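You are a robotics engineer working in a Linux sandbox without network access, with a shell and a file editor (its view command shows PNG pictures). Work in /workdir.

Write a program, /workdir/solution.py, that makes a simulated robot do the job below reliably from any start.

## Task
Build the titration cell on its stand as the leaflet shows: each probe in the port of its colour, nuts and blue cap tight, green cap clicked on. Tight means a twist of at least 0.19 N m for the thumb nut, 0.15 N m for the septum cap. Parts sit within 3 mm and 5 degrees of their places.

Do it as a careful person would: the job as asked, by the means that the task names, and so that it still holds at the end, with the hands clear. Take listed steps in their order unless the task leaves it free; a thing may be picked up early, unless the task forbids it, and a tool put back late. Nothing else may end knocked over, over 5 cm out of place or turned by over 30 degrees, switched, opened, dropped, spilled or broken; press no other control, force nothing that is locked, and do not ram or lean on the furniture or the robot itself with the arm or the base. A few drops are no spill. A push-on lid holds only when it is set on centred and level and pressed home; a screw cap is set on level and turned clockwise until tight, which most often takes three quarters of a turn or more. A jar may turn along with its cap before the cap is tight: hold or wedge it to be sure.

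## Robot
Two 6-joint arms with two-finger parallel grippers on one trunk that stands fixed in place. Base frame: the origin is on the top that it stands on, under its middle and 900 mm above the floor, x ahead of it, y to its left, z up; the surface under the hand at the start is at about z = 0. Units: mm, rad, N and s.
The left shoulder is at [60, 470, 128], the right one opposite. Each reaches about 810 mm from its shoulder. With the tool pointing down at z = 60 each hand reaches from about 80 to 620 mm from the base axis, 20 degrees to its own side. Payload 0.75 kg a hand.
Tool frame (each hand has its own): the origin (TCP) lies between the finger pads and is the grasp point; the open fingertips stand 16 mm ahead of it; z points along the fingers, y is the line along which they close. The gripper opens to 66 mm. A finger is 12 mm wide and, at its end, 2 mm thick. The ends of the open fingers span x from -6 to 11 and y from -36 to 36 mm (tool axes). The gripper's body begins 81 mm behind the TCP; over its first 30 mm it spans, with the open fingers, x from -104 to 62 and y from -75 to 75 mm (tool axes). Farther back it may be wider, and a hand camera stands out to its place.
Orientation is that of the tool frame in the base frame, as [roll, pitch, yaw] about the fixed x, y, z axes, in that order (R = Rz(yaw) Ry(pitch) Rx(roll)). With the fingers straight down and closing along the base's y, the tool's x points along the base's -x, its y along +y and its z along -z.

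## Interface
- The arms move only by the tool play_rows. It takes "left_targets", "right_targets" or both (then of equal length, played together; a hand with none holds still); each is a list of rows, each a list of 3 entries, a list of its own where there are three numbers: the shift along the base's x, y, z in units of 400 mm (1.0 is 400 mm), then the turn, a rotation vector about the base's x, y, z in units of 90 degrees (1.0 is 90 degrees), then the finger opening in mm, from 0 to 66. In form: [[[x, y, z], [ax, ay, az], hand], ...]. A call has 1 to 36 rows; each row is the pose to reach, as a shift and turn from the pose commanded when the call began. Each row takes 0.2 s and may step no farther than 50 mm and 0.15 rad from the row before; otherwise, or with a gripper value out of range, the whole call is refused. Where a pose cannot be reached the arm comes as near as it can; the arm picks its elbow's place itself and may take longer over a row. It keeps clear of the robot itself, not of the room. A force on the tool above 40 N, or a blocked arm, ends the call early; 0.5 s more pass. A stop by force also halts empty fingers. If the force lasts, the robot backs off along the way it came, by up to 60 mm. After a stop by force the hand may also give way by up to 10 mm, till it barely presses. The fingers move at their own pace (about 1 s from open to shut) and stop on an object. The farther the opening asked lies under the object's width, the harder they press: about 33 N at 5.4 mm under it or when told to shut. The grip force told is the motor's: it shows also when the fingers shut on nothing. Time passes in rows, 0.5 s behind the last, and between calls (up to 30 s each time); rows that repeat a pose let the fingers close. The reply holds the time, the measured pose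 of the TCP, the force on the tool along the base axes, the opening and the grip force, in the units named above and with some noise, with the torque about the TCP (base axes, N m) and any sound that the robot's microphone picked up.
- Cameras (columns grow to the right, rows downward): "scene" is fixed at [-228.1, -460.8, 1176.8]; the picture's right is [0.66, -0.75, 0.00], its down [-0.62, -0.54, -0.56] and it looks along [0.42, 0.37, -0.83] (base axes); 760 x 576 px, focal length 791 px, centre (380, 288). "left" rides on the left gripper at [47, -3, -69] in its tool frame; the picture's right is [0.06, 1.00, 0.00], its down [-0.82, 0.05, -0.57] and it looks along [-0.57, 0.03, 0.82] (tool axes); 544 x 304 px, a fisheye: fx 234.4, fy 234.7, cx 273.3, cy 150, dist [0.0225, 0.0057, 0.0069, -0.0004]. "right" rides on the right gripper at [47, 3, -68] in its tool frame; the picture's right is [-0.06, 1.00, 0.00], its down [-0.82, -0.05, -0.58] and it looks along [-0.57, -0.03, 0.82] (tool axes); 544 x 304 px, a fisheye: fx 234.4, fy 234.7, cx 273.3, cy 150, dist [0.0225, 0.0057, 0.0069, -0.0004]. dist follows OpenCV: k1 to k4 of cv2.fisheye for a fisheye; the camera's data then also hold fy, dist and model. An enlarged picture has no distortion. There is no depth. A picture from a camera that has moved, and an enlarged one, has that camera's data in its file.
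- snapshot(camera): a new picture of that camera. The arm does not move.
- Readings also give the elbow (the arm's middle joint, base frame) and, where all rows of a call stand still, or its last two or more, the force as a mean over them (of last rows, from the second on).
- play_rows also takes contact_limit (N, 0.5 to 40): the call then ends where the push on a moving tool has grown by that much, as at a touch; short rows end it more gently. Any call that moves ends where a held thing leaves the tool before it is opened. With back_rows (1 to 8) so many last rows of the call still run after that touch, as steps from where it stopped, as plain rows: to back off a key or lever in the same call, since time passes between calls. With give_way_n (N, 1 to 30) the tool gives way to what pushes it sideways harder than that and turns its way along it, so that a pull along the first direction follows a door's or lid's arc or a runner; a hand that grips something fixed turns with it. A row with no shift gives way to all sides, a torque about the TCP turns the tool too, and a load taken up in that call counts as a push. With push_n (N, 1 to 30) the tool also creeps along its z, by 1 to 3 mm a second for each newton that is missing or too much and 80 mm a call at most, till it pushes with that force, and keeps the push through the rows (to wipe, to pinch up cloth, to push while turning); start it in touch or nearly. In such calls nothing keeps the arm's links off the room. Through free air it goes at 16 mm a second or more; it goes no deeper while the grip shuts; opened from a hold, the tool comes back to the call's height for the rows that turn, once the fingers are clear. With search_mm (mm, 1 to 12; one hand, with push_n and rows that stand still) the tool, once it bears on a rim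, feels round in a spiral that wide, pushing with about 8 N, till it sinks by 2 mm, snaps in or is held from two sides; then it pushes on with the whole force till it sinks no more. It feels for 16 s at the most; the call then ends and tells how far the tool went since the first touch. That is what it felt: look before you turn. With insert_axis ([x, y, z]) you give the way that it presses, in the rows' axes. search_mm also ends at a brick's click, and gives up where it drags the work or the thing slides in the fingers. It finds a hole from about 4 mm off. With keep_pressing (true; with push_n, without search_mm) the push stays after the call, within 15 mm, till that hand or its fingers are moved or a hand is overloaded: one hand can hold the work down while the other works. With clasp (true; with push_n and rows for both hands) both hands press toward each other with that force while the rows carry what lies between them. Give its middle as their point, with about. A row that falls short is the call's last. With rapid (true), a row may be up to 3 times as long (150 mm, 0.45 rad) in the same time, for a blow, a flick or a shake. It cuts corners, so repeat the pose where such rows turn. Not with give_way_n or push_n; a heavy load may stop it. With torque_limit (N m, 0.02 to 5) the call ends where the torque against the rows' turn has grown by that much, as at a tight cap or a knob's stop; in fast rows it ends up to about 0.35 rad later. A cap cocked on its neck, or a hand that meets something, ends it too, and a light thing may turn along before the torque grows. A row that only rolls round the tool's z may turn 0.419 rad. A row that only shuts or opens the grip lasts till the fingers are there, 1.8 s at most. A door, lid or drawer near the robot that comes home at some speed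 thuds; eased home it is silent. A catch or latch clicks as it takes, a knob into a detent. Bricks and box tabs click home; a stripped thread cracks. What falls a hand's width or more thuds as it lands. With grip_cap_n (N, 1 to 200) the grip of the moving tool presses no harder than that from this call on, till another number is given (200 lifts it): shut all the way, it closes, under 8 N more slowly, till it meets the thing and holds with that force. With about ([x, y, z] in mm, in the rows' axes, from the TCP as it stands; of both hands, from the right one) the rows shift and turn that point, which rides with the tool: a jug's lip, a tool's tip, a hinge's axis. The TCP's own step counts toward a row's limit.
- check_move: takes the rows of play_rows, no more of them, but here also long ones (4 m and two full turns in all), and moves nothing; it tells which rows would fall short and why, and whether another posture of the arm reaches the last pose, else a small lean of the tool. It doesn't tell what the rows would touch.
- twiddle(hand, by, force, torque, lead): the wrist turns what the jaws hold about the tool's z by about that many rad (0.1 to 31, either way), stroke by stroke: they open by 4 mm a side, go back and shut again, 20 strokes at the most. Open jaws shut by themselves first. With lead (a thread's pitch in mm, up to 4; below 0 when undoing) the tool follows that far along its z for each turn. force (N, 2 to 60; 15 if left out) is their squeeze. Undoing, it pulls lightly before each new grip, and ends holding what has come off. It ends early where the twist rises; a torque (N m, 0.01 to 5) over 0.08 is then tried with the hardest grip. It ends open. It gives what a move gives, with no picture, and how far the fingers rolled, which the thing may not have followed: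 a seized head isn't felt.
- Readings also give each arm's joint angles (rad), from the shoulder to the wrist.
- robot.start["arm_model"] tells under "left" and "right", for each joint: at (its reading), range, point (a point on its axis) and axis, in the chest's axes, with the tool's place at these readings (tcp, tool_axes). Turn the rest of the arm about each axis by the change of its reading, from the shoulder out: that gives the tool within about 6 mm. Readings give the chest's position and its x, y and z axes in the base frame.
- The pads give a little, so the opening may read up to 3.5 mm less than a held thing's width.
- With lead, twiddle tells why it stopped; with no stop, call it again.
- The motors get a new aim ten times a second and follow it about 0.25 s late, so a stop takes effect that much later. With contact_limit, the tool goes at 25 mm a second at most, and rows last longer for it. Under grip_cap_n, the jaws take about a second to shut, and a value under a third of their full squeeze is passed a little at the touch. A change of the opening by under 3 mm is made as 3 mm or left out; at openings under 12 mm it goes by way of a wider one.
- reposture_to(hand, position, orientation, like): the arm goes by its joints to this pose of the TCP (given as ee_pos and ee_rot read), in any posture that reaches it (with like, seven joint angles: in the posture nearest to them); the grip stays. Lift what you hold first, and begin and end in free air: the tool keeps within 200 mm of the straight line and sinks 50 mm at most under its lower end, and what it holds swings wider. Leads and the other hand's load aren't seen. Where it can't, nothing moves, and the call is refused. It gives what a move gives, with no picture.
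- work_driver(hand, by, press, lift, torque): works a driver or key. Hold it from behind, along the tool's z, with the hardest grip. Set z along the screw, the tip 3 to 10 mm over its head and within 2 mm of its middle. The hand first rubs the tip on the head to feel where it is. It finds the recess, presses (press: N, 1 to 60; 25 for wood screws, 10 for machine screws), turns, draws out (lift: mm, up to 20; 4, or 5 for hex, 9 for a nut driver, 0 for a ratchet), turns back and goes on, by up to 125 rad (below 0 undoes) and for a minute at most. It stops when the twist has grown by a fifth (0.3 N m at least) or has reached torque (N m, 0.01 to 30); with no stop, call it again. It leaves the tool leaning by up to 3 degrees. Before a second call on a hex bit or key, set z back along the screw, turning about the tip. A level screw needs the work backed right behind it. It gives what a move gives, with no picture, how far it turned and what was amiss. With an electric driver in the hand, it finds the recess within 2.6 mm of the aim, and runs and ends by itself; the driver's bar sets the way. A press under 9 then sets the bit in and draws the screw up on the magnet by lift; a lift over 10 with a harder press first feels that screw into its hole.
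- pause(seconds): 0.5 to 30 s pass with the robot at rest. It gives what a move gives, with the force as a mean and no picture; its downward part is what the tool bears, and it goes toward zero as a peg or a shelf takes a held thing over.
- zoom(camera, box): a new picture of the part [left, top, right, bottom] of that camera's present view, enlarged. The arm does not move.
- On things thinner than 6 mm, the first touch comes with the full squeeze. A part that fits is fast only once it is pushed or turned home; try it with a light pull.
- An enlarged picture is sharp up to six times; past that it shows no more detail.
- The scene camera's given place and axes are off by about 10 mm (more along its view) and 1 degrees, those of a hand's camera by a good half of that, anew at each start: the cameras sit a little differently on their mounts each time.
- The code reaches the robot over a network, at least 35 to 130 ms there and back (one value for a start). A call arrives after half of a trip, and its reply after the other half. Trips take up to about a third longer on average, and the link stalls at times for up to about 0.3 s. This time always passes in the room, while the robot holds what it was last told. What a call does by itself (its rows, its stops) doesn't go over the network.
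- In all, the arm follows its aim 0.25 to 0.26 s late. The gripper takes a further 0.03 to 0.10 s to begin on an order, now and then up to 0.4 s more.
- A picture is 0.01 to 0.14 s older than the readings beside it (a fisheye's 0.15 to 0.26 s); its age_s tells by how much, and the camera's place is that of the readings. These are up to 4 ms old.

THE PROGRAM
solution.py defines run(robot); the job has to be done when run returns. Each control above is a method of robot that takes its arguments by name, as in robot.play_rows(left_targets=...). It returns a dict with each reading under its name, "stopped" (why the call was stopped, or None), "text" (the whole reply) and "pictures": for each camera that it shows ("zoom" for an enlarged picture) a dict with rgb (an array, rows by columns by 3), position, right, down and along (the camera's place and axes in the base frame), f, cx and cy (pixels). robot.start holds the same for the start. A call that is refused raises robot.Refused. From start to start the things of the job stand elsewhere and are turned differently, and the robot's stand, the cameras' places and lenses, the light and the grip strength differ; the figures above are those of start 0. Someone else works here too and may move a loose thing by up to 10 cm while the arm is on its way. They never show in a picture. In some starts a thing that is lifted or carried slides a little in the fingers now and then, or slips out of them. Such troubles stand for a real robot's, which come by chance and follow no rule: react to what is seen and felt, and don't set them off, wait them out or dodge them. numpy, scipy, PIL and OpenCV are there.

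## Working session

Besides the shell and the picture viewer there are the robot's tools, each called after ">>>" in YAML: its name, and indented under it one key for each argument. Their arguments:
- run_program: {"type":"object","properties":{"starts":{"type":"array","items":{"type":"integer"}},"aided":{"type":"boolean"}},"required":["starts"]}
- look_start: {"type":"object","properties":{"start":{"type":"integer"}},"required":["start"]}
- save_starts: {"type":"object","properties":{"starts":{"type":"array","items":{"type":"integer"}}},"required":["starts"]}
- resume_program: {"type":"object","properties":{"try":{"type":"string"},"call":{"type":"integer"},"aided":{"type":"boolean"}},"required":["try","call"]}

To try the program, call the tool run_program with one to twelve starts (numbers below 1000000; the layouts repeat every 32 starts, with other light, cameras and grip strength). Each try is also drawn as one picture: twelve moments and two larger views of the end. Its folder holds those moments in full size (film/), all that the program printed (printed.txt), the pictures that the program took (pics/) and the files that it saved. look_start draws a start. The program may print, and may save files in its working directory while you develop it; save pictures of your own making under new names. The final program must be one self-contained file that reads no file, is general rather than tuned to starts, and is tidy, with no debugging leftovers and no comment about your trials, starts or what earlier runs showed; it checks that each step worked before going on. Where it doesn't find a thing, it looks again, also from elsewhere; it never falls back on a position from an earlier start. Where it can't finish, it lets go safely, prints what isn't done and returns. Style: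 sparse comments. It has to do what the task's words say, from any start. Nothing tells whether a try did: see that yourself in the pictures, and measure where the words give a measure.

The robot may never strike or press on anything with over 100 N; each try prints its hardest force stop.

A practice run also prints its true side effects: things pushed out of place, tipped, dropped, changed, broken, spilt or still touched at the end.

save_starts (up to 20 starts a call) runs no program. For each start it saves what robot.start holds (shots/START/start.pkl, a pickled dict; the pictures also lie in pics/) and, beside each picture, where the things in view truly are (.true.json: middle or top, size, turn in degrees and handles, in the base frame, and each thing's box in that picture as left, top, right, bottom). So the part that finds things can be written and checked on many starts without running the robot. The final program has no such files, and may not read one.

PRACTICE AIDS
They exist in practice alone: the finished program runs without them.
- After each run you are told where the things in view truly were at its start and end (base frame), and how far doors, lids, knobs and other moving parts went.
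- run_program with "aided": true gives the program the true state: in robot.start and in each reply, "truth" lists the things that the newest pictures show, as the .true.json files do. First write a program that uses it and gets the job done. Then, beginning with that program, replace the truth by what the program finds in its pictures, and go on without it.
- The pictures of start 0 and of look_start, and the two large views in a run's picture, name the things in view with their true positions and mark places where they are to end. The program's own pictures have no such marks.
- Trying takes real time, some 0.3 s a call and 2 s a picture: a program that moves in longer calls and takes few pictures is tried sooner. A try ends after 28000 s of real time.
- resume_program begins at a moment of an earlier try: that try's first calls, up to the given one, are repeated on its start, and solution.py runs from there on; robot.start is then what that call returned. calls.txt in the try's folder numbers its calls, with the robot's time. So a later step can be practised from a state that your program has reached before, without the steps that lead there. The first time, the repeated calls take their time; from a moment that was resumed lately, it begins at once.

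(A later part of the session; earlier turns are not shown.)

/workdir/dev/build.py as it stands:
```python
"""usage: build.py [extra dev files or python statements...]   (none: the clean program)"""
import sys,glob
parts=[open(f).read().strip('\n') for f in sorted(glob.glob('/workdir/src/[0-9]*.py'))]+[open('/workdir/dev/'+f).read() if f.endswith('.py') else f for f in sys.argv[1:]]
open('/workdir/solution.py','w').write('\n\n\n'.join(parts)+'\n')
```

>>> run_program:
  starts: [116,148,180,187,219,155]
  aided: true

```text
start 116: the program ran to its end; ended at 181 s after 67 calls; force stops 0; side effects: none; picture: runs/044_start116/film.png
truly, at the start (base frame, mm): cell stirrer stand middle [639.0, -119.0, 77.0], turned -84.0 degrees; centring ring middle [459.0, -246.0, 8.0], turned -71.0 degrees; glass titration cell middle [613.0, -282.0, 41.0], turned 92.0 degrees; stirring cross middle [490.0, -37.0, 6.0], turned -131.0 degrees; seal ring middle [699.0, -452.0, 6.0], turned 45.0 degrees; cell head middle [302.0, -422.0, 16.0], turned -134.0 degrees; rubber septum middle [412.0, 10.0, 8.0], turned -17.0 degrees; drying tube middle [430.0, 120.0, 101.0], turned 90.0 degrees; platinum electrode middle [430.0, 220.0, 67.0], turned 90.0 degrees; dosing tip middle [430.0, 170.0, 63.0], turned 90.0 degrees; drain tube middle [430.0, 70.0, 63.0], turned 90.0 degrees; thumb nut middle [601.0, 325.0, 9.0], turned 57.0 degrees; thumb nut middle [479.0, -141.0, 9.0], turned 14.0 degrees; thumb nut middle [604.0, 130.0, 13.0], turned -76.0 degrees; septum cap middle [364.0, 156.0, 11.0], turned 133.0 degrees; vent cap middle [503.0, 157.0, 14.0], turned -29.0 degrees
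truly, at the end (base frame, mm): cell stirrer stand middle [639.0, -119.0, 77.0], turned -84.0 degrees; centring ring middle [459.0, -246.0, 8.0], turned -71.0 degrees; glass titration cell middle [613.0, -282.0, 41.0], turned 92.0 degrees; stirring cross middle [490.0, -37.0, 6.0], turned -131.0 degrees; seal ring middle [699.0, -452.0, 6.0], turned 45.0 degrees; cell head middle [302.0, -422.0, 16.0], turned -134.0 degrees; rubber septum middle [513.0, -522.0, 7.0], turned -94.0 degrees; drying tube middle [430.0, 120.0, 101.0], turned 90.0 degrees; platinum electrode middle [430.0, 220.0, 67.0], turned 90.0 degrees; dosing tip middle [430.0, 170.0, 63.0], turned 90.0 degrees; drain tube middle [430.0, 70.0, 63.0], turned 90.0 degrees; thumb nut middle [601.0, 325.0, 9.0], turned 57.0 degrees; thumb nut middle [479.0, -141.0, 9.0], turned 14.0 degrees; thumb nut middle [604.0, 130.0, 13.0], turned -76.0 degrees; septum cap middle [364.0, 156.0, 11.0], turned 133.0 degrees; vent cap middle [503.0, 157.0, 14.0], turned -29.0 degrees
Not done: centring ring, glass, cross, seal ring, head, nut, nut, nut, septum, blue cap, drain tube, dosing tip, electrode, drying tube, green cap
calls 67 cpu 34 real 172

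start 148: the program ran to its end; ended at 173 s after 64 calls; force stops 0; side effects: none; picture: runs/044_start148/film.png
truly, at the start (base frame, mm): cell stirrer stand middle [639.0, -119.0, 77.0], turned -84.0 degrees; centring ring middle [459.0, -245.0, 8.0], turned -71.0 degrees; glass titration cell middle [613.0, -282.0, 41.0], turned 92.0 degrees; stirring cross middle [490.0, -37.0, 6.0], turned -131.0 degrees; seal ring middle [699.0, -452.0, 6.0], turned 45.0 degrees; cell head middle [302.0, -422.0, 16.0], turned -134.0 degrees; rubber septum middle [412.0, 10.0, 8.0], turned -17.0 degrees; drying tube middle [430.0, 120.0, 101.0], turned 90.0 degrees; platinum electrode middle [430.0, 220.0, 67.0], turned 90.0 degrees; dosing tip middle [430.0, 170.0, 63.0], turned 90.0 degrees; drain tube middle [430.0, 70.0, 63.0], turned 90.0 degrees; thumb nut middle [601.0, 325.0, 9.0], turned 57.0 degrees; thumb nut middle [479.0, -141.0, 9.0], turned 14.0 degrees; thumb nut middle [604.0, 130.0, 13.0], turned -76.0 degrees; septum cap middle [364.0, 156.0, 11.0], turned 133.0 degrees; vent cap middle [503.0, 157.0, 14.0], turned -29.0 degrees
truly, at the end (base frame, mm): cell stirrer stand middle [639.0, -119.0, 77.0], turned -84.0 degrees; centring ring middle [459.0, -245.0, 8.0], turned -71.0 degrees; glass titration cell middle [613.0, -282.0, 41.0], turned 92.0 degrees; stirring cross middle [490.0, -37.0, 6.0], turned -131.0 degrees; seal ring middle [699.0, -452.0, 6.0], turned 45.0 degrees; cell head middle [302.0, -422.0, 16.0], turned -134.0 degrees; rubber septum middle [512.0, -527.0, 7.0], turned -100.0 degrees; drying tube middle [430.0, 120.0, 101.0], turned 90.0 degrees; platinum electrode middle [430.0, 220.0, 67.0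], turned 90.0 degrees; dosing tip middle [430.0, 170.0, 63.0], turned 90.0 degrees; drain tube middle [430.0, 70.0, 63.0], turned 90.0 degrees; thumb nut middle [601.0, 325.0, 9.0], turned 57.0 degrees; thumb nut middle [479.0, -141.0, 9.0], turned 14.0 degrees; thumb nut middle [604.0, 130.0, 13.0], turned -76.0 degrees; septum cap middle [364.0, 156.0, 11.0], turned 133.0 degrees; vent cap middle [503.0, 157.0, 14.0], turned -29.0 degrees
Not done: centring ring, glass, cross, seal ring, head, nut, nut, nut, septum, blue cap, drain tube, dosing tip, electrode, drying tube, green cap
calls 64 cpu 32 real 163

start 180: the program ran to its end; ended at 177 s after 63 calls; force stops 0; side effects: none; picture: runs/044_start180/film.png
truly, at the start (base frame, mm): cell stirrer stand middle [639.0, -119.0, 77.0], turned -84.0 degrees; centring ring middle [459.0, -246.0, 8.0], turned -71.0 degrees; glass titration cell middle [613.0, -282.0, 41.0], turned 92.0 degrees; stirring cross middle [490.0, -37.0, 6.0], turned -131.0 degrees; seal ring middle [699.0, -452.0, 6.0], turned 45.0 degrees; cell head middle [302.0, -422.0, 16.0], turned -134.0 degrees; rubber septum middle [412.0, 10.0, 8.0], turned -17.0 degrees; drying tube middle [430.0, 120.0, 101.0], turned 90.0 degrees; platinum electrode middle [430.0, 220.0, 67.0], turned 90.0 degrees; dosing tip middle [430.0, 170.0, 63.0], turned 90.0 degrees; drain tube middle [430.0, 70.0, 63.0], turned 90.0 degrees; thumb nut middle [601.0, 325.0, 9.0], turned 57.0 degrees; thumb nut middle [479.0, -141.0, 9.0], turned 14.0 degrees; thumb nut middle [604.0, 130.0, 13.0], turned -76.0 degrees; septum cap middle [364.0, 156.0, 11.0], turned 133.0 degrees; vent cap middle [503.0, 157.0, 14.0], turned -29.0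 degrees
truly, at the end (base frame, mm): cell stirrer stand middle [639.0, -119.0, 77.0], turned -84.0 degrees; centring ring middle [459.0, -246.0, 8.0], turned -71.0 degrees; glass titration cell middle [613.0, -282.0, 41.0], turned 92.0 degrees; stirring cross middle [490.0, -37.0, 6.0], turned -131.0 degrees; seal ring middle [699.0, -452.0, 6.0], turned 45.0 degrees; cell head middle [302.0, -422.0, 16.0], turned -134.0 degrees; rubber septum middle [510.0, -527.0, 7.0], turned -94.0 degrees; drying tube middle [430.0, 120.0, 101.0], turned 90.0 degrees; platinum electrode middle [430.0, 220.0, 67.0], turned 90.0 degrees; dosing tip middle [430.0, 170.0, 63.0], turned 90.0 degrees; drain tube middle [430.0, 70.0, 63.0], turned 90.0 degrees; thumb nut middle [601.0, 325.0, 9.0], turned 57.0 degrees; thumb nut middle [479.0, -141.0, 9.0], turned 14.0 degrees; thumb nut middle [604.0, 130.0, 13.0], turned -76.0 degrees; septum cap middle [364.0, 156.0, 11.0], turned 133.0 degrees; vent cap middle [503.0, 157.0, 14.0], turned -29.0 degrees
Not done: centring ring, glass, cross, seal ring, head, nut, nut, nut, septum, blue cap, drain tube, dosing tip, electrode, drying tube, green cap
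calls 63 cpu 34 real 161

start 187: the program ran to its end; ended at 317 s after 122 calls; force stops 0; side effects: none; picture: runs/044_start187/film.png
truly, at the start (base frame, mm): cell stirrer stand middle [386.0, -60.0, 77.0], turned -177.0 degrees; centring ring middle [432.0, 132.0, 8.0], turned 162.0 degrees; glass titration cell middle [141.0, 44.0, 41.0], turned -167.0 degrees; stirring cross middle [95.0, -206.0, 6.0], turned 5.0 degrees; seal ring middle [161.0, 273.0, 6.0], turned 128.0 degrees; cell head middle [544.0, 298.0, 16.0], turned -62.0 degrees; rubber septum middle [333.0, -335.0, 11.0], turned 180.0 degrees; drying tube middle [420.0, -270.0, 101.0], turned -90.0 degrees; platinum electrode middle [420.0, -370.0, 67.0], turned -90.0 degrees; dosing tip middle [420.0, -320.0, 63.0], turned -90.0 degrees; drain tube middle [420.0, -220.0, 63.0], turned -90.0 degrees; thumb nut middle [208.0, -190.0, 12.0], turned -90.0 degrees; thumb nut middle [221.0, -319.0, 10.0], turned -78.0 degrees; thumb nut middle [548.0, -403.0, 9.0], turned 118.0 degrees; septum cap middle [490.0, -236.0, 11.0], turned -117.0 degrees; vent cap middle [501.0, -348.0, 10.0], turned 44.0 degrees
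truly, at the end (base frame, mm): cell stirrer stand middle [386.0, -60.0, 77.0], turned -177.0 degrees; centring ring middle [432.0, 132.0, 8.0], turned 162.0 degrees; glass titration cell middle [141.0, 44.0, 41.0], turned -167.0 degrees; stirring cross middle [95.0, -206.0, 6.0], turned 5.0 degrees; seal ring middle [161.0, 273.0, 6.0], turned 128.0 degrees; cell head middle [544.0, 298.0, 16.0], turned -62.0 degrees; rubber septum middle [333.0, -335.0, 11.0], turned 180.0 degrees; drying tube middle [420.0, -270.0, 101.0], turned -90.0 degrees; platinum electrode middle [420.0, -370.0, 67.0], turned -90.0 degrees; dosing tip middle [420.0, -320.0, 63.0], turned -90.0 degrees; drain tube middle [420.0, -220.0, 63.0], turned -90.0 degrees; thumb nut middle [485.0, -638.0, 9.0], turned -127.0 degrees; thumb nut middle [514.0, -525.0, 9.0], turned -87.0 degrees; thumb nut middle [548.0, -403.0, 9.0], turned 118.0 degrees; septum cap middle [490.0, -236.0, 11.0], turned -117.0 degrees; vent cap middle [501.0, -348.0, 10.0], turned 44.0 degrees
Not done: centring ring, glass, cross, seal ring, head, nut, nut, nut, septum, blue cap, drain tube, dosing tip, electrode, drying tube, green cap
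calls 122 cpu 68 real 297

start 219: the program ran to its end; ended at 250 s after 96 calls; force stops 0; side effects: none; picture: runs/044_start219/film.png
truly, at the start (base frame, mm): cell stirrer stand middle [386.0, -60.0, 77.0], turned -177.0 degrees; centring ring middle [432.0, 132.0, 8.0], turned 162.0 degrees; glass titration cell middle [141.0, 44.0, 41.0], turned -167.0 degrees; stirring cross middle [95.0, -206.0, 6.0], turned 5.0 degrees; seal ring middle [161.0, 273.0, 6.0], turned 128.0 degrees; cell head middle [544.0, 298.0, 16.0], turned -62.0 degrees; rubber septum middle [333.0, -335.0, 11.0], turned 180.0 degrees; drying tube middle [420.0, -270.0, 101.0], turned -90.0 degrees; platinum electrode middle [420.0, -370.0, 67.0], turned -90.0 degrees; dosing tip middle [420.0, -320.0, 63.0], turned -90.0 degrees; drain tube middle [420.0, -220.0, 63.0], turned -90.0 degrees; thumb nut middle [208.0, -190.0, 12.0], turned -90.0 degrees; thumb nut middle [221.0, -319.0, 10.0], turned -78.0 degrees; thumb nut middle [548.0, -403.0, 9.0], turned 118.0 degrees; septum cap middle [490.0, -236.0, 11.0], turned -117.0 degrees; vent cap middle [501.0, -348.0, 10.0], turned 44.0 degrees
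truly, at the end (base frame, mm): cell stirrer stand middle [386.0, -60.0, 77.0], turned -177.0 degrees; centring ring middle [432.0, 132.0, 8.0], turned 162.0 degrees; glass titration cell middle [141.0, 44.0, 41.0], turned -167.0 degrees; stirring cross middle [95.0, -206.0, 6.0], turned 5.0 degrees; seal ring middle [161.0, 273.0, 6.0], turned 128.0 degrees; cell head middle [544.0, 298.0, 16.0], turned -62.0 degrees; rubber septum middle [333.0, -335.0, 11.0], turned 180.0 degrees; drying tube middle [420.0, -270.0, 101.0], turned -90.0 degrees; platinum electrode middle [420.0, -370.0, 67.0], turned -90.0 degrees; dosing tip middle [420.0, -320.0, 63.0], turned -90.0 degrees; drain tube middle [420.0, -220.0, 63.0], turned -90.0 degrees; thumb nut middle [484.0, -637.0, 9.0], turned -128.0 degrees; thumb nut middle [514.0, -524.0, 9.0], turned -67.0 degrees; thumb nut middle [548.0, -403.0, 9.0], turned 118.0 degrees; septum cap middle [490.0, -236.0, 11.0], turned -117.0 degrees; vent cap middle [501.0, -348.0, 10.0], turned 44.0 degrees
Not done: centring ring, glass, cross, seal ring, head, nut, nut, nut, septum, blue cap, drain tube, dosing tip, electrode, drying tube, green cap
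calls 96 cpu 41 real 232

start 155: the program ran to its end; ended at 334 s after 122 calls; force stops 0; side effects: none; picture: runs/044_start155/film.png
truly, at the start (base frame, mm): cell stirrer stand middle [386.0, -60.0, 77.0], turned -177.0 degrees; centring ring middle [432.0, 132.0, 8.0], turned 162.0 degrees; glass titration cell middle [141.0, 44.0, 41.0], turned -167.0 degrees; stirring cross middle [95.0, -206.0, 6.0], turned 5.0 degrees; seal ring middle [161.0, 273.0, 6.0], turned 128.0 degrees; cell head middle [544.0, 298.0, 16.0], turned -62.0 degrees; rubber septum middle [333.0, -335.0, 11.0], turned 180.0 degrees; drying tube middle [420.0, -270.0, 101.0], turned -90.0 degrees; platinum electrode middle [420.0, -370.0, 67.0], turned -90.0 degrees; dosing tip middle [420.0, -320.0, 63.0], turned -90.0 degrees; drain tube middle [420.0, -220.0, 63.0], turned -90.0 degrees; thumb nut middle [208.0, -190.0, 12.0], turned -90.0 degrees; thumb nut middle [221.0, -319.0, 10.0], turned -78.0 degrees; thumb nut middle [548.0, -403.0, 9.0], turned 118.0 degrees; septum cap middle [490.0, -236.0, 11.0], turned -117.0 degrees; vent cap middle [501.0, -348.0, 10.0], turned 44.0 degrees
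truly, at the end (base frame, mm): cell stirrer stand middle [386.0, -60.0, 77.0], turned -177.0 degrees; centring ring middle [432.0, 132.0, 8.0], turned 162.0 degrees; glass titration cell middle [141.0, 44.0, 41.0], turned -167.0 degrees; stirring cross middle [95.0, -206.0, 6.0], turned 5.0 degrees; seal ring middle [161.0, 273.0, 6.0], turned 128.0 degrees; cell head middle [544.0, 298.0, 16.0], turned -62.0 degrees; rubber septum middle [333.0, -335.0, 11.0], turned 180.0 degrees; drying tube middle [420.0, -270.0, 101.0], turned -90.0 degrees; platinum electrode middle [420.0, -370.0, 67.0], turned -90.0 degrees; dosing tip middle [420.0, -320.0, 63.0], turned -90.0 degrees; drain tube middle [420.0, -220.0, 63.0], turned -90.0 degrees; thumb nut middle [517.0, -525.0, 9.0], turned -112.0 degrees; thumb nut middle [486.0, -637.0, 9.0], turned -98.0 degrees; thumb nut middle [548.0, -403.0, 9.0], turned 118.0 degrees; septum cap middle [490.0, -236.0, 11.0], turned -117.0 degrees; vent cap middle [501.0, -348.0, 10.0], turned 44.0 degrees
Not done: centring ring, glass, cross, seal ring, head, nut, nut, nut, septum, blue cap, drain tube, dosing tip, electrode, drying tube, green cap
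calls 122 cpu 68 real 317
```

```bash
cd /workdir; for s in 116 148 180 187 219 155; do echo == $s; grep -E "RIGHT|rests|trouble|LETGO|PICK|FIND|ADOPT.*tilt[1-9]" runs/044_start$s/log.txt | cut -c1-150; done
```

```text
== 116
  8 ADOPT septum tilt 0 yaw -0 [428. -22.   9.] true [412.  10.   8.] tilt58 z[-7.0, 23.0] est-true [ 16.3 -32.1   0.8]
 40 PICK septum right slope 0 [417.   4.   7.]
 43 ADOPT septum tilt 90 yaw -87 [417.   7.  11.] true [412.  10.   8.] tilt58 z[-7.0, 23.0] est-true [ 5.  -3.4  2.9]
 43    rests septum {0: 53, 58: 97, 90: 100} {0: 53, 58: 92, 90: 95}
 43 trouble the septum does not lie as it seemed to
 43 RIGHT septum 90 [417.   7.  11.]
 43 PICK septum right slope -30 [417.   7.  11.]
 46 ADOPT septum tilt 58 yaw -89 [418.   4.  11.] true [412.  10.   8.] tilt58 z[-7.0, 23.0] est-true [ 5.7 -6.   3.5]
 46    rests septum {0: 80, 58: 100, 90: 95} {0: 133, 58: 187, 90: 185}
 46 trouble the septum does not lie as it seemed to
 46 RIGHT septum 58 [418.   4.  11.]
 46 PICK septum right slope -24 [418.   4.  11.]
 48    rests septum {0: 89, 58: 100, 90: 78} {0: 222, 58: 282, 90: 258}
 50    rests septum {0: 76, 58: 100, 90: 95} {0: 298, 58: 377, 90: 348}
 56 LETGO [ 515.3 -527.6   59.2] hand tilt 34 [ 0.    0.84  0.91 -0.29  1.91 -0.54]
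 59 RIGHTED septum 0 [ 515. -527.    7.]
 59 PICK septum right slope 0 [ 515. -527.    7.]
 62    rests septum {0: 100, 58: 84, 90: 69} {0: 100, 58: 79, 90: 64}
 64    rests septum {0: 100, 58: 88, 90: 74} {0: 200, 58: 162, 90: 133}
== 148
  8 ADOPT septum tilt 0 yaw 1 [415.   8.   9.] true [412.  10.   8.] tilt58 z[-7.0, 23.0] est-true [ 3.2 -2.3  0.6]
 40 PICK septum right slope 0 [416.   7.   7.]
 43 ADOPT septum tilt 58 yaw -81 [416.   7.  11.] true [412.  10.   8.] tilt58 z[-7.0, 23.0] est-true [ 3.8 -2.6  2.6]
 43    rests septum {0: 91, 58: 100, 90: 66} {0: 91, 58: 95, 90: 61}
 43 trouble the septum does not lie as it seemed to
 43 RIGHT septum 58 [416.   7.  11.]
 43 PICK septum right slope -24 [416.   7.  11.]
 45    rests septum {0: 91, 58: 100, 90: 72} {0: 182, 58: 190, 90: 128}
 47    rests septum {0: 75, 58: 100, 90: 94} {0: 257, 58: 285, 90: 217}
 53 LETGO [ 515.  -527.9   60.7] hand tilt 34 [ 0.    0.84  0.88 -0.3   1.93 -0.55]
 56 RIGHTED septum 0 [ 515. -528.    7.]
 56 PICK septum right slope 0 [ 515. -528.    7.]
 59    rests septum {0: 100, 58: 81, 90: 66} {0: 100, 58: 76, 90: 61}
 61    rests septum {0: 100, 58: 90, 90: 78} {0: 200, 58: 161, 90: 134}
== 180
  8 ADOPT septum tilt 0 yaw -0 [417.  15.   9.] true [412.  10.   8.] tilt58 z[-7.0, 23.0] est-true [5.  4.9 0.8]
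 40 PICK septum right slope 12 [415.   8.   7.]
 43 ADOPT septum tilt 58 yaw -88 [415.   9.  11.] true [412.  10.   8.] tilt58 z[-7.0, 23.0] est-true [ 2.7 -0.7  2.6]
 43    rests septum {0: 91, 58: 99, 90: 75} {0: 91, 58: 94, 90: 70}
 43 trouble the septum does not lie as it seemed to
 43 RIGHT septum 58 [415.   9.  11.]
 43 PICK septum right slope -24 [415.   9.  11.]
 45    rests septum {0: 85, 58: 100, 90: 67} {0: 176, 58: 189, 90: 132}
 47    rests septum {0: 78, 58: 100, 90: 92} {0: 254, 58: 284, 90: 219}
 52 LETGO [ 515.3 -527.2   61.4] hand tilt 34 [ 0.    0.84  0.89 -0.3   1.92 -0.55]
 55 RIGHTED septum 0 [ 515. -527.    7.]
 55 PICK septum right slope 0 [ 515. -527.    7.]
 58    rests septum {0: 100, 58: 86, 90: 65} {0: 100, 58: 81, 90: 60}
 60    rests septum {0: 100, 58: 91, 90: 71} {0: 200, 58: 167, 90: 126}
== 187
  6 ADOPT nut tilt 0 yaw -0 [ 207. -316.    8.] true [ 221. -319.   10.] tilt47 z[-8.0, 28.0] est-true [-14.2   3.1  -1.5]
  6 ADOPT nut tilt 47 yaw -52 [150. 222.  13.] true [ 208. -190.   12.] tilt90 z[-5.0, 29.0] est-true [-57.6 412.    0.8]
 20 ADOPT nut tilt 90 yaw -175 [ 212. -192.   15.] true [ 208. -190.   12.] tilt90 z[-5.0, 29.0] est-true [ 4.3 -1.8  2.9]
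 62 PICK nut right slope 0 [ 221. -321.    8.]
 64 ADOPT nut tilt 47 yaw -172 [ 221. -321.   13.] true [ 221. -319.   10.] tilt47 z[-8.0, 28.0] est-true [-0.2 -1.8  3.3]
 64    rests nut {0: 70, 47: 89, 90: 46, 180: 55} {0: 70, 47: 84, 90: 41, 180: 50}
 64 trouble the nut does not lie as it seemed to
 64 RIGHT nut 47 [ 221. -321.   13.]
 64 PICK nut right slope -18 [ 221. -321.   13.]
 66    rests nut {0: 63, 47: 75, 90: 40, 180: 46} {0: 133, 47: 154, 90: 76, 180: 92}
 68    rests nut {0: 63, 47: 82, 90: 61, 180: 51} {0: 196, 47: 231, 90: 132, 180: 138}
 74 LETGO [ 514.2 -528.2   63.8] hand tilt 28 [-0.11  0.83  0.87 -0.05  1.92 -0.11]
 77 RIGHTED nut 0 [ 515. -528.    8.]
 77 PICK nut right slope 0 [ 515. -528.    8.]
 80    rests nut {0: 89, 47: 66, 90: 37, 180: 58} {0: 89, 47: 61, 90: 32, 180: 53}
 82    rests nut {0: 87, 47: 72, 90: 41, 180: 63} {0: 176, 47: 128, 90: 68, 180: 111}
 85 RIGHT nut 90 [ 212. -191.   12.]
 85 PICK nut right slope -12 [ 212. -191.   12.]
 88    rests nut {0: 53, 47: 53, 90: 98, 180: 32} {0: 53, 47: 48, 90: 93, 180: 27}
 90    rests nut {0: 53, 47: 58, 90: 97, 180: 41} {0: 106, 47: 101, 90: 185, 180: 62}
 98 LETGO [ 487.1 -638.9   60.8] hand tilt 38 [-0.19  0.8   0.99 -0.43  1.85 -0.72]
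101 RIGHTED nut 47 [ 485. -640.   13.]
101 RIGHT nut 47 [ 485. -640.   13.]
101 PICK nut right slope -18 [ 485. -640.   13.]
104    rests nut {0: 56, 47: 79, 90: 38, 180: 49} {0: 56, 47: 74, 90: 33, 180: 44}
106    rests nut {0: 61, 47: 84, 90: 40, 180: 44} {0: 117, 47: 153, 90: 68, 180: 83}
111 LETGO [ 484.1 -641.1   61.5] hand tilt 28 [-0.36  0.82  0.89 -0.05  1.91 -0.11]
114 RIGHTED nut 0 [ 483. -641.    8.]
114 PICK nut right slope 0 [ 483. -641.    8.]
117    rests nut {0: 91, 47: 69, 90: 35, 180: 62} {0: 91, 47: 64, 90: 30, 180: 57}
119    rests nut {0: 91, 47: 69, 90: 47, 180: 64} {0: 182, 47: 128, 90: 72, 180: 116}
== 219
  5 ADOPT nut tilt 0 yaw 1 [ 236. -341.   10.] true [ 221. -319.   10.] tilt47 z[-8.0, 28.0] est-true [ 15.1 -21.8   0.1]
  5 ADOPT nut tilt 90 yaw 176 [ 226. -201.   13.] true [ 208. -190.   12.] tilt90 z[-5.0, 29.0] est-true [ 18.2 -10.9   1.2]
 38 PICK nut right slope 0 [ 221. -319.    9.]
 41 ADOPT nut tilt 47 yaw 179 [ 221. -319.   14.] true [ 221. -319.   10.] tilt47 z[-8.0, 28.0] est-true [0.  0.4 4.2]
 41    rests nut {0: 65, 47: 97, 90: 42, 180: 51} {0: 65, 47: 92, 90: 37, 180: 46}
 41 trouble the nut does not lie as it seemed to
 41 RIGHT nut 47 [ 221. -319.   14.]
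 41 PICK nut right slope -18 [ 221. -319.   14.]
 43    rests nut {0: 60, 47: 75, 90: 43, 180: 45} {0: 125, 47: 162, 90: 75, 180: 86}
 45    rests nut {0: 63, 47: 69, 90: 63, 180: 46} {0: 125, 47: 162, 90: 75, 180: 86}
 52 LETGO [ 516.4 -526.6   64.7] hand tilt 28 [-0.1   0.83  0.86 -0.05  1.92 -0.11]
 55 RIGHTED nut 0 [ 516. -526.    8.]
 55 PICK nut right slope 0 [ 516. -526.    8.]
 58    rests nut {0: 87, 47: 66, 90: 31, 180: 60} {0: 87, 47: 61, 90: 26, 180: 55}
 60    rests nut {0: 88, 47: 69, 90: 39, 180: 48} {0: 175, 47: 125, 90: 61, 180: 98}
 62 RIGHT nut 90 [ 211. -190.   13.]
 62 PICK nut right slope -12 [ 211. -190.   13.]
 64    rests nut {0: 50, 47: 48, 90: 99, 180: 31} {0: 50, 47: 43, 90: 94, 180: 26}
 66    rests nut {0: 51, 47: 52, 90: 97, 180: 35} {0: 101, 47: 90, 90: 185, 180: 56}
 72 LETGO [ 487.8 -636.2   61.7] hand tilt 38 [-0.19  0.8   1.   -0.43  1.85 -0.72]
 75 RIGHTED nut 47 [ 485. -637.   13.]
 75 RIGHT nut 47 [ 485. -637.   13.]
 75 PICK nut right slope -18 [ 485. -637.   13.]
 78    rests nut {0: 61, 47: 80, 90: 40, 180: 50} {0: 61, 47: 75, 90: 35, 180: 45}
 80    rests nut {0: 65, 47: 78, 90: 37, 180: 47} {0: 126, 47: 148, 90: 67, 180: 87}
 85 LETGO [ 484.2 -640.4   62.9] hand tilt 28 [-0.36  0.82  0.89 -0.05  1.92 -0.1 ]
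 88 RIGHTED nut 0 [ 484. -640.    8.]
 88 PICK nut right slope 0 [ 484. -640.    8.]
 91    rests nut {0: 84, 47: 66, 90: 30, 180: 58} {0: 84, 47: 61, 90: 25, 180: 53}
 93    rests nut {0: 80, 47: 69, 90: 39, 180: 58} {0: 164, 47: 125, 90: 59, 180: 107}
== 155
  6 ADOPT nut tilt 47 yaw 122 [ 235. -183.   13.] true [ 208. -190.   12.] tilt90 z[-5.0, 29.0] est-true [27.4  6.7  0.8]
 20 ADOPT nut tilt 0 yaw 0 [ 255. -324.   10.] true [ 221. -319.   10.] tilt47 z[-8.0, 28.0] est-true [34.2 -5.1 -0.1]
 45 ADOPT nut tilt 90 yaw -180 [ 213. -190.   14.] true [ 208. -190.   12.] tilt90 z[-5.0, 29.0] est-true [5.1 0.4 1.7]
 65 RIGHT nut 90 [ 215. -191.   11.]
 65 PICK nut right slope -18 [ 215. -191.   11.]
 67    rests nut {0: 46, 47: 50, 90: 97, 180: 32} {0: 46, 47: 45, 90: 92, 180: 27}
 69    rests nut {0: 54, 47: 54, 90: 96, 180: 37} {0: 101, 47: 93, 90: 183, 180: 58}
 76 LETGO [ 518.6 -526.8   60.1] hand tilt 40 [ 0.07  0.83  0.95 -0.46  1.89 -0.74]
 79 RIGHTED nut 47 [ 518. -527.   13.]
 79 RIGHT nut 47 [ 518. -527.   13.]
 79 PICK nut right slope -18 [ 518. -527.   13.]
 82    rests nut {0: 59, 47: 90, 90: 39, 180: 41} {0: 59, 47: 85, 90: 34, 180: 36}
 84    rests nut {0: 64, 47: 81, 90: 38, 180: 47} {0: 123, 47: 161, 90: 67, 180: 78}
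 89 LETGO [ 516.9 -531.3   62.9] hand tilt 28 [-0.11  0.84  0.86 -0.05  1.93 -0.11]
 92 RIGHTED nut 0 [ 518. -531.    8.]
 92 PICK nut right slope 0 [ 518. -531.    8.]
 95    rests nut {0: 91, 47: 67, 90: 31, 180: 44} {0: 91, 47: 62, 90: 26, 180: 39}
 97    rests nut {0: 90, 47: 67, 90: 38, 180: 39} {0: 181, 47: 125, 90: 60, 180: 73}
 99 PICK nut right slope 0 [ 225. -320.    9.]
101 ADOPT nut tilt 47 yaw -177 [ 225. -320.   13.] true [ 221. -319.   10.] tilt47 z[-8.0, 28.0] est-true [ 3.7 -1.1  3. ]
101    rests nut {0: 61, 47: 98, 90: 37, 180: 47} {0: 61, 47: 93, 90: 32, 180: 42}
101 trouble the nut does not lie as it seemed to
101 RIGHT nut 47 [ 225. -320.   13.]
101 PICK nut right slope -18 [ 225. -320.   13.]
103    rests nut {0: 65, 47: 81, 90: 53, 180: 46} {0: 126, 47: 169, 90: 80, 180: 83}
105    rests nut {0: 60, 47: 71, 90: 61, 180: 44} {0: 126, 47: 169, 90: 80, 180: 83}
111 LETGO [ 484.7 -640.3   62.3] hand tilt 28 [-0.36  0.82  0.89 -0.05  1.91 -0.1 ]
114 RIGHTED nut 0 [ 485. -641.    8.]
114 PICK nut right slope 0 [ 485. -641.    8.]
117    rests nut {0: 89, 47: 70, 90: 30, 180: 60} {0: 89, 47: 65, 90: 25, 180: 55}
119    rests nut {0: 88, 47: 73, 90: 36, 180: 42} {0: 177, 47: 133, 90: 56, 180: 92}
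```

```bash
cd /workdir; python dev/build.py; python -m py_compile solution.py; grep -nE "truth|pickle|open\(|import " solution.py; awk 'length>120' solution.py | wc -l; rm -rf tmp/src_045; cp -r src tmp/src_045; cp solution.py tmp/solution_045.py; python -m pyflakes solution.py 2>&1 | head; ls runs | sed 's/.*start//' | sort -n | uniq | tr '\n' ' '
```

```text
2:from collections import namedtuple
3:from contextlib import suppress
4:from dataclasses import dataclass, replace
5:from functools import cache
6:from itertools import islice, product, takewhile
8:import cv2
9:import numpy as np
10:from scipy.spatial import ConvexHull
11:from scipy.spatial.transform import Rotation
0
python3.13: No module named pyflakes
0 1 2 3 4 5 6 7 8 9 10 11 12 13 14 15 16 17 18 19 20 21 22 23 24 25 26 27 28 29 30 31 35 36 37 42 46 47 49 50 64 65 66 67 68 69 70 71 72 73 74 75 76 77 78 79 80 81 82 83 99 100 116 123 148 155 180 187 219 
```

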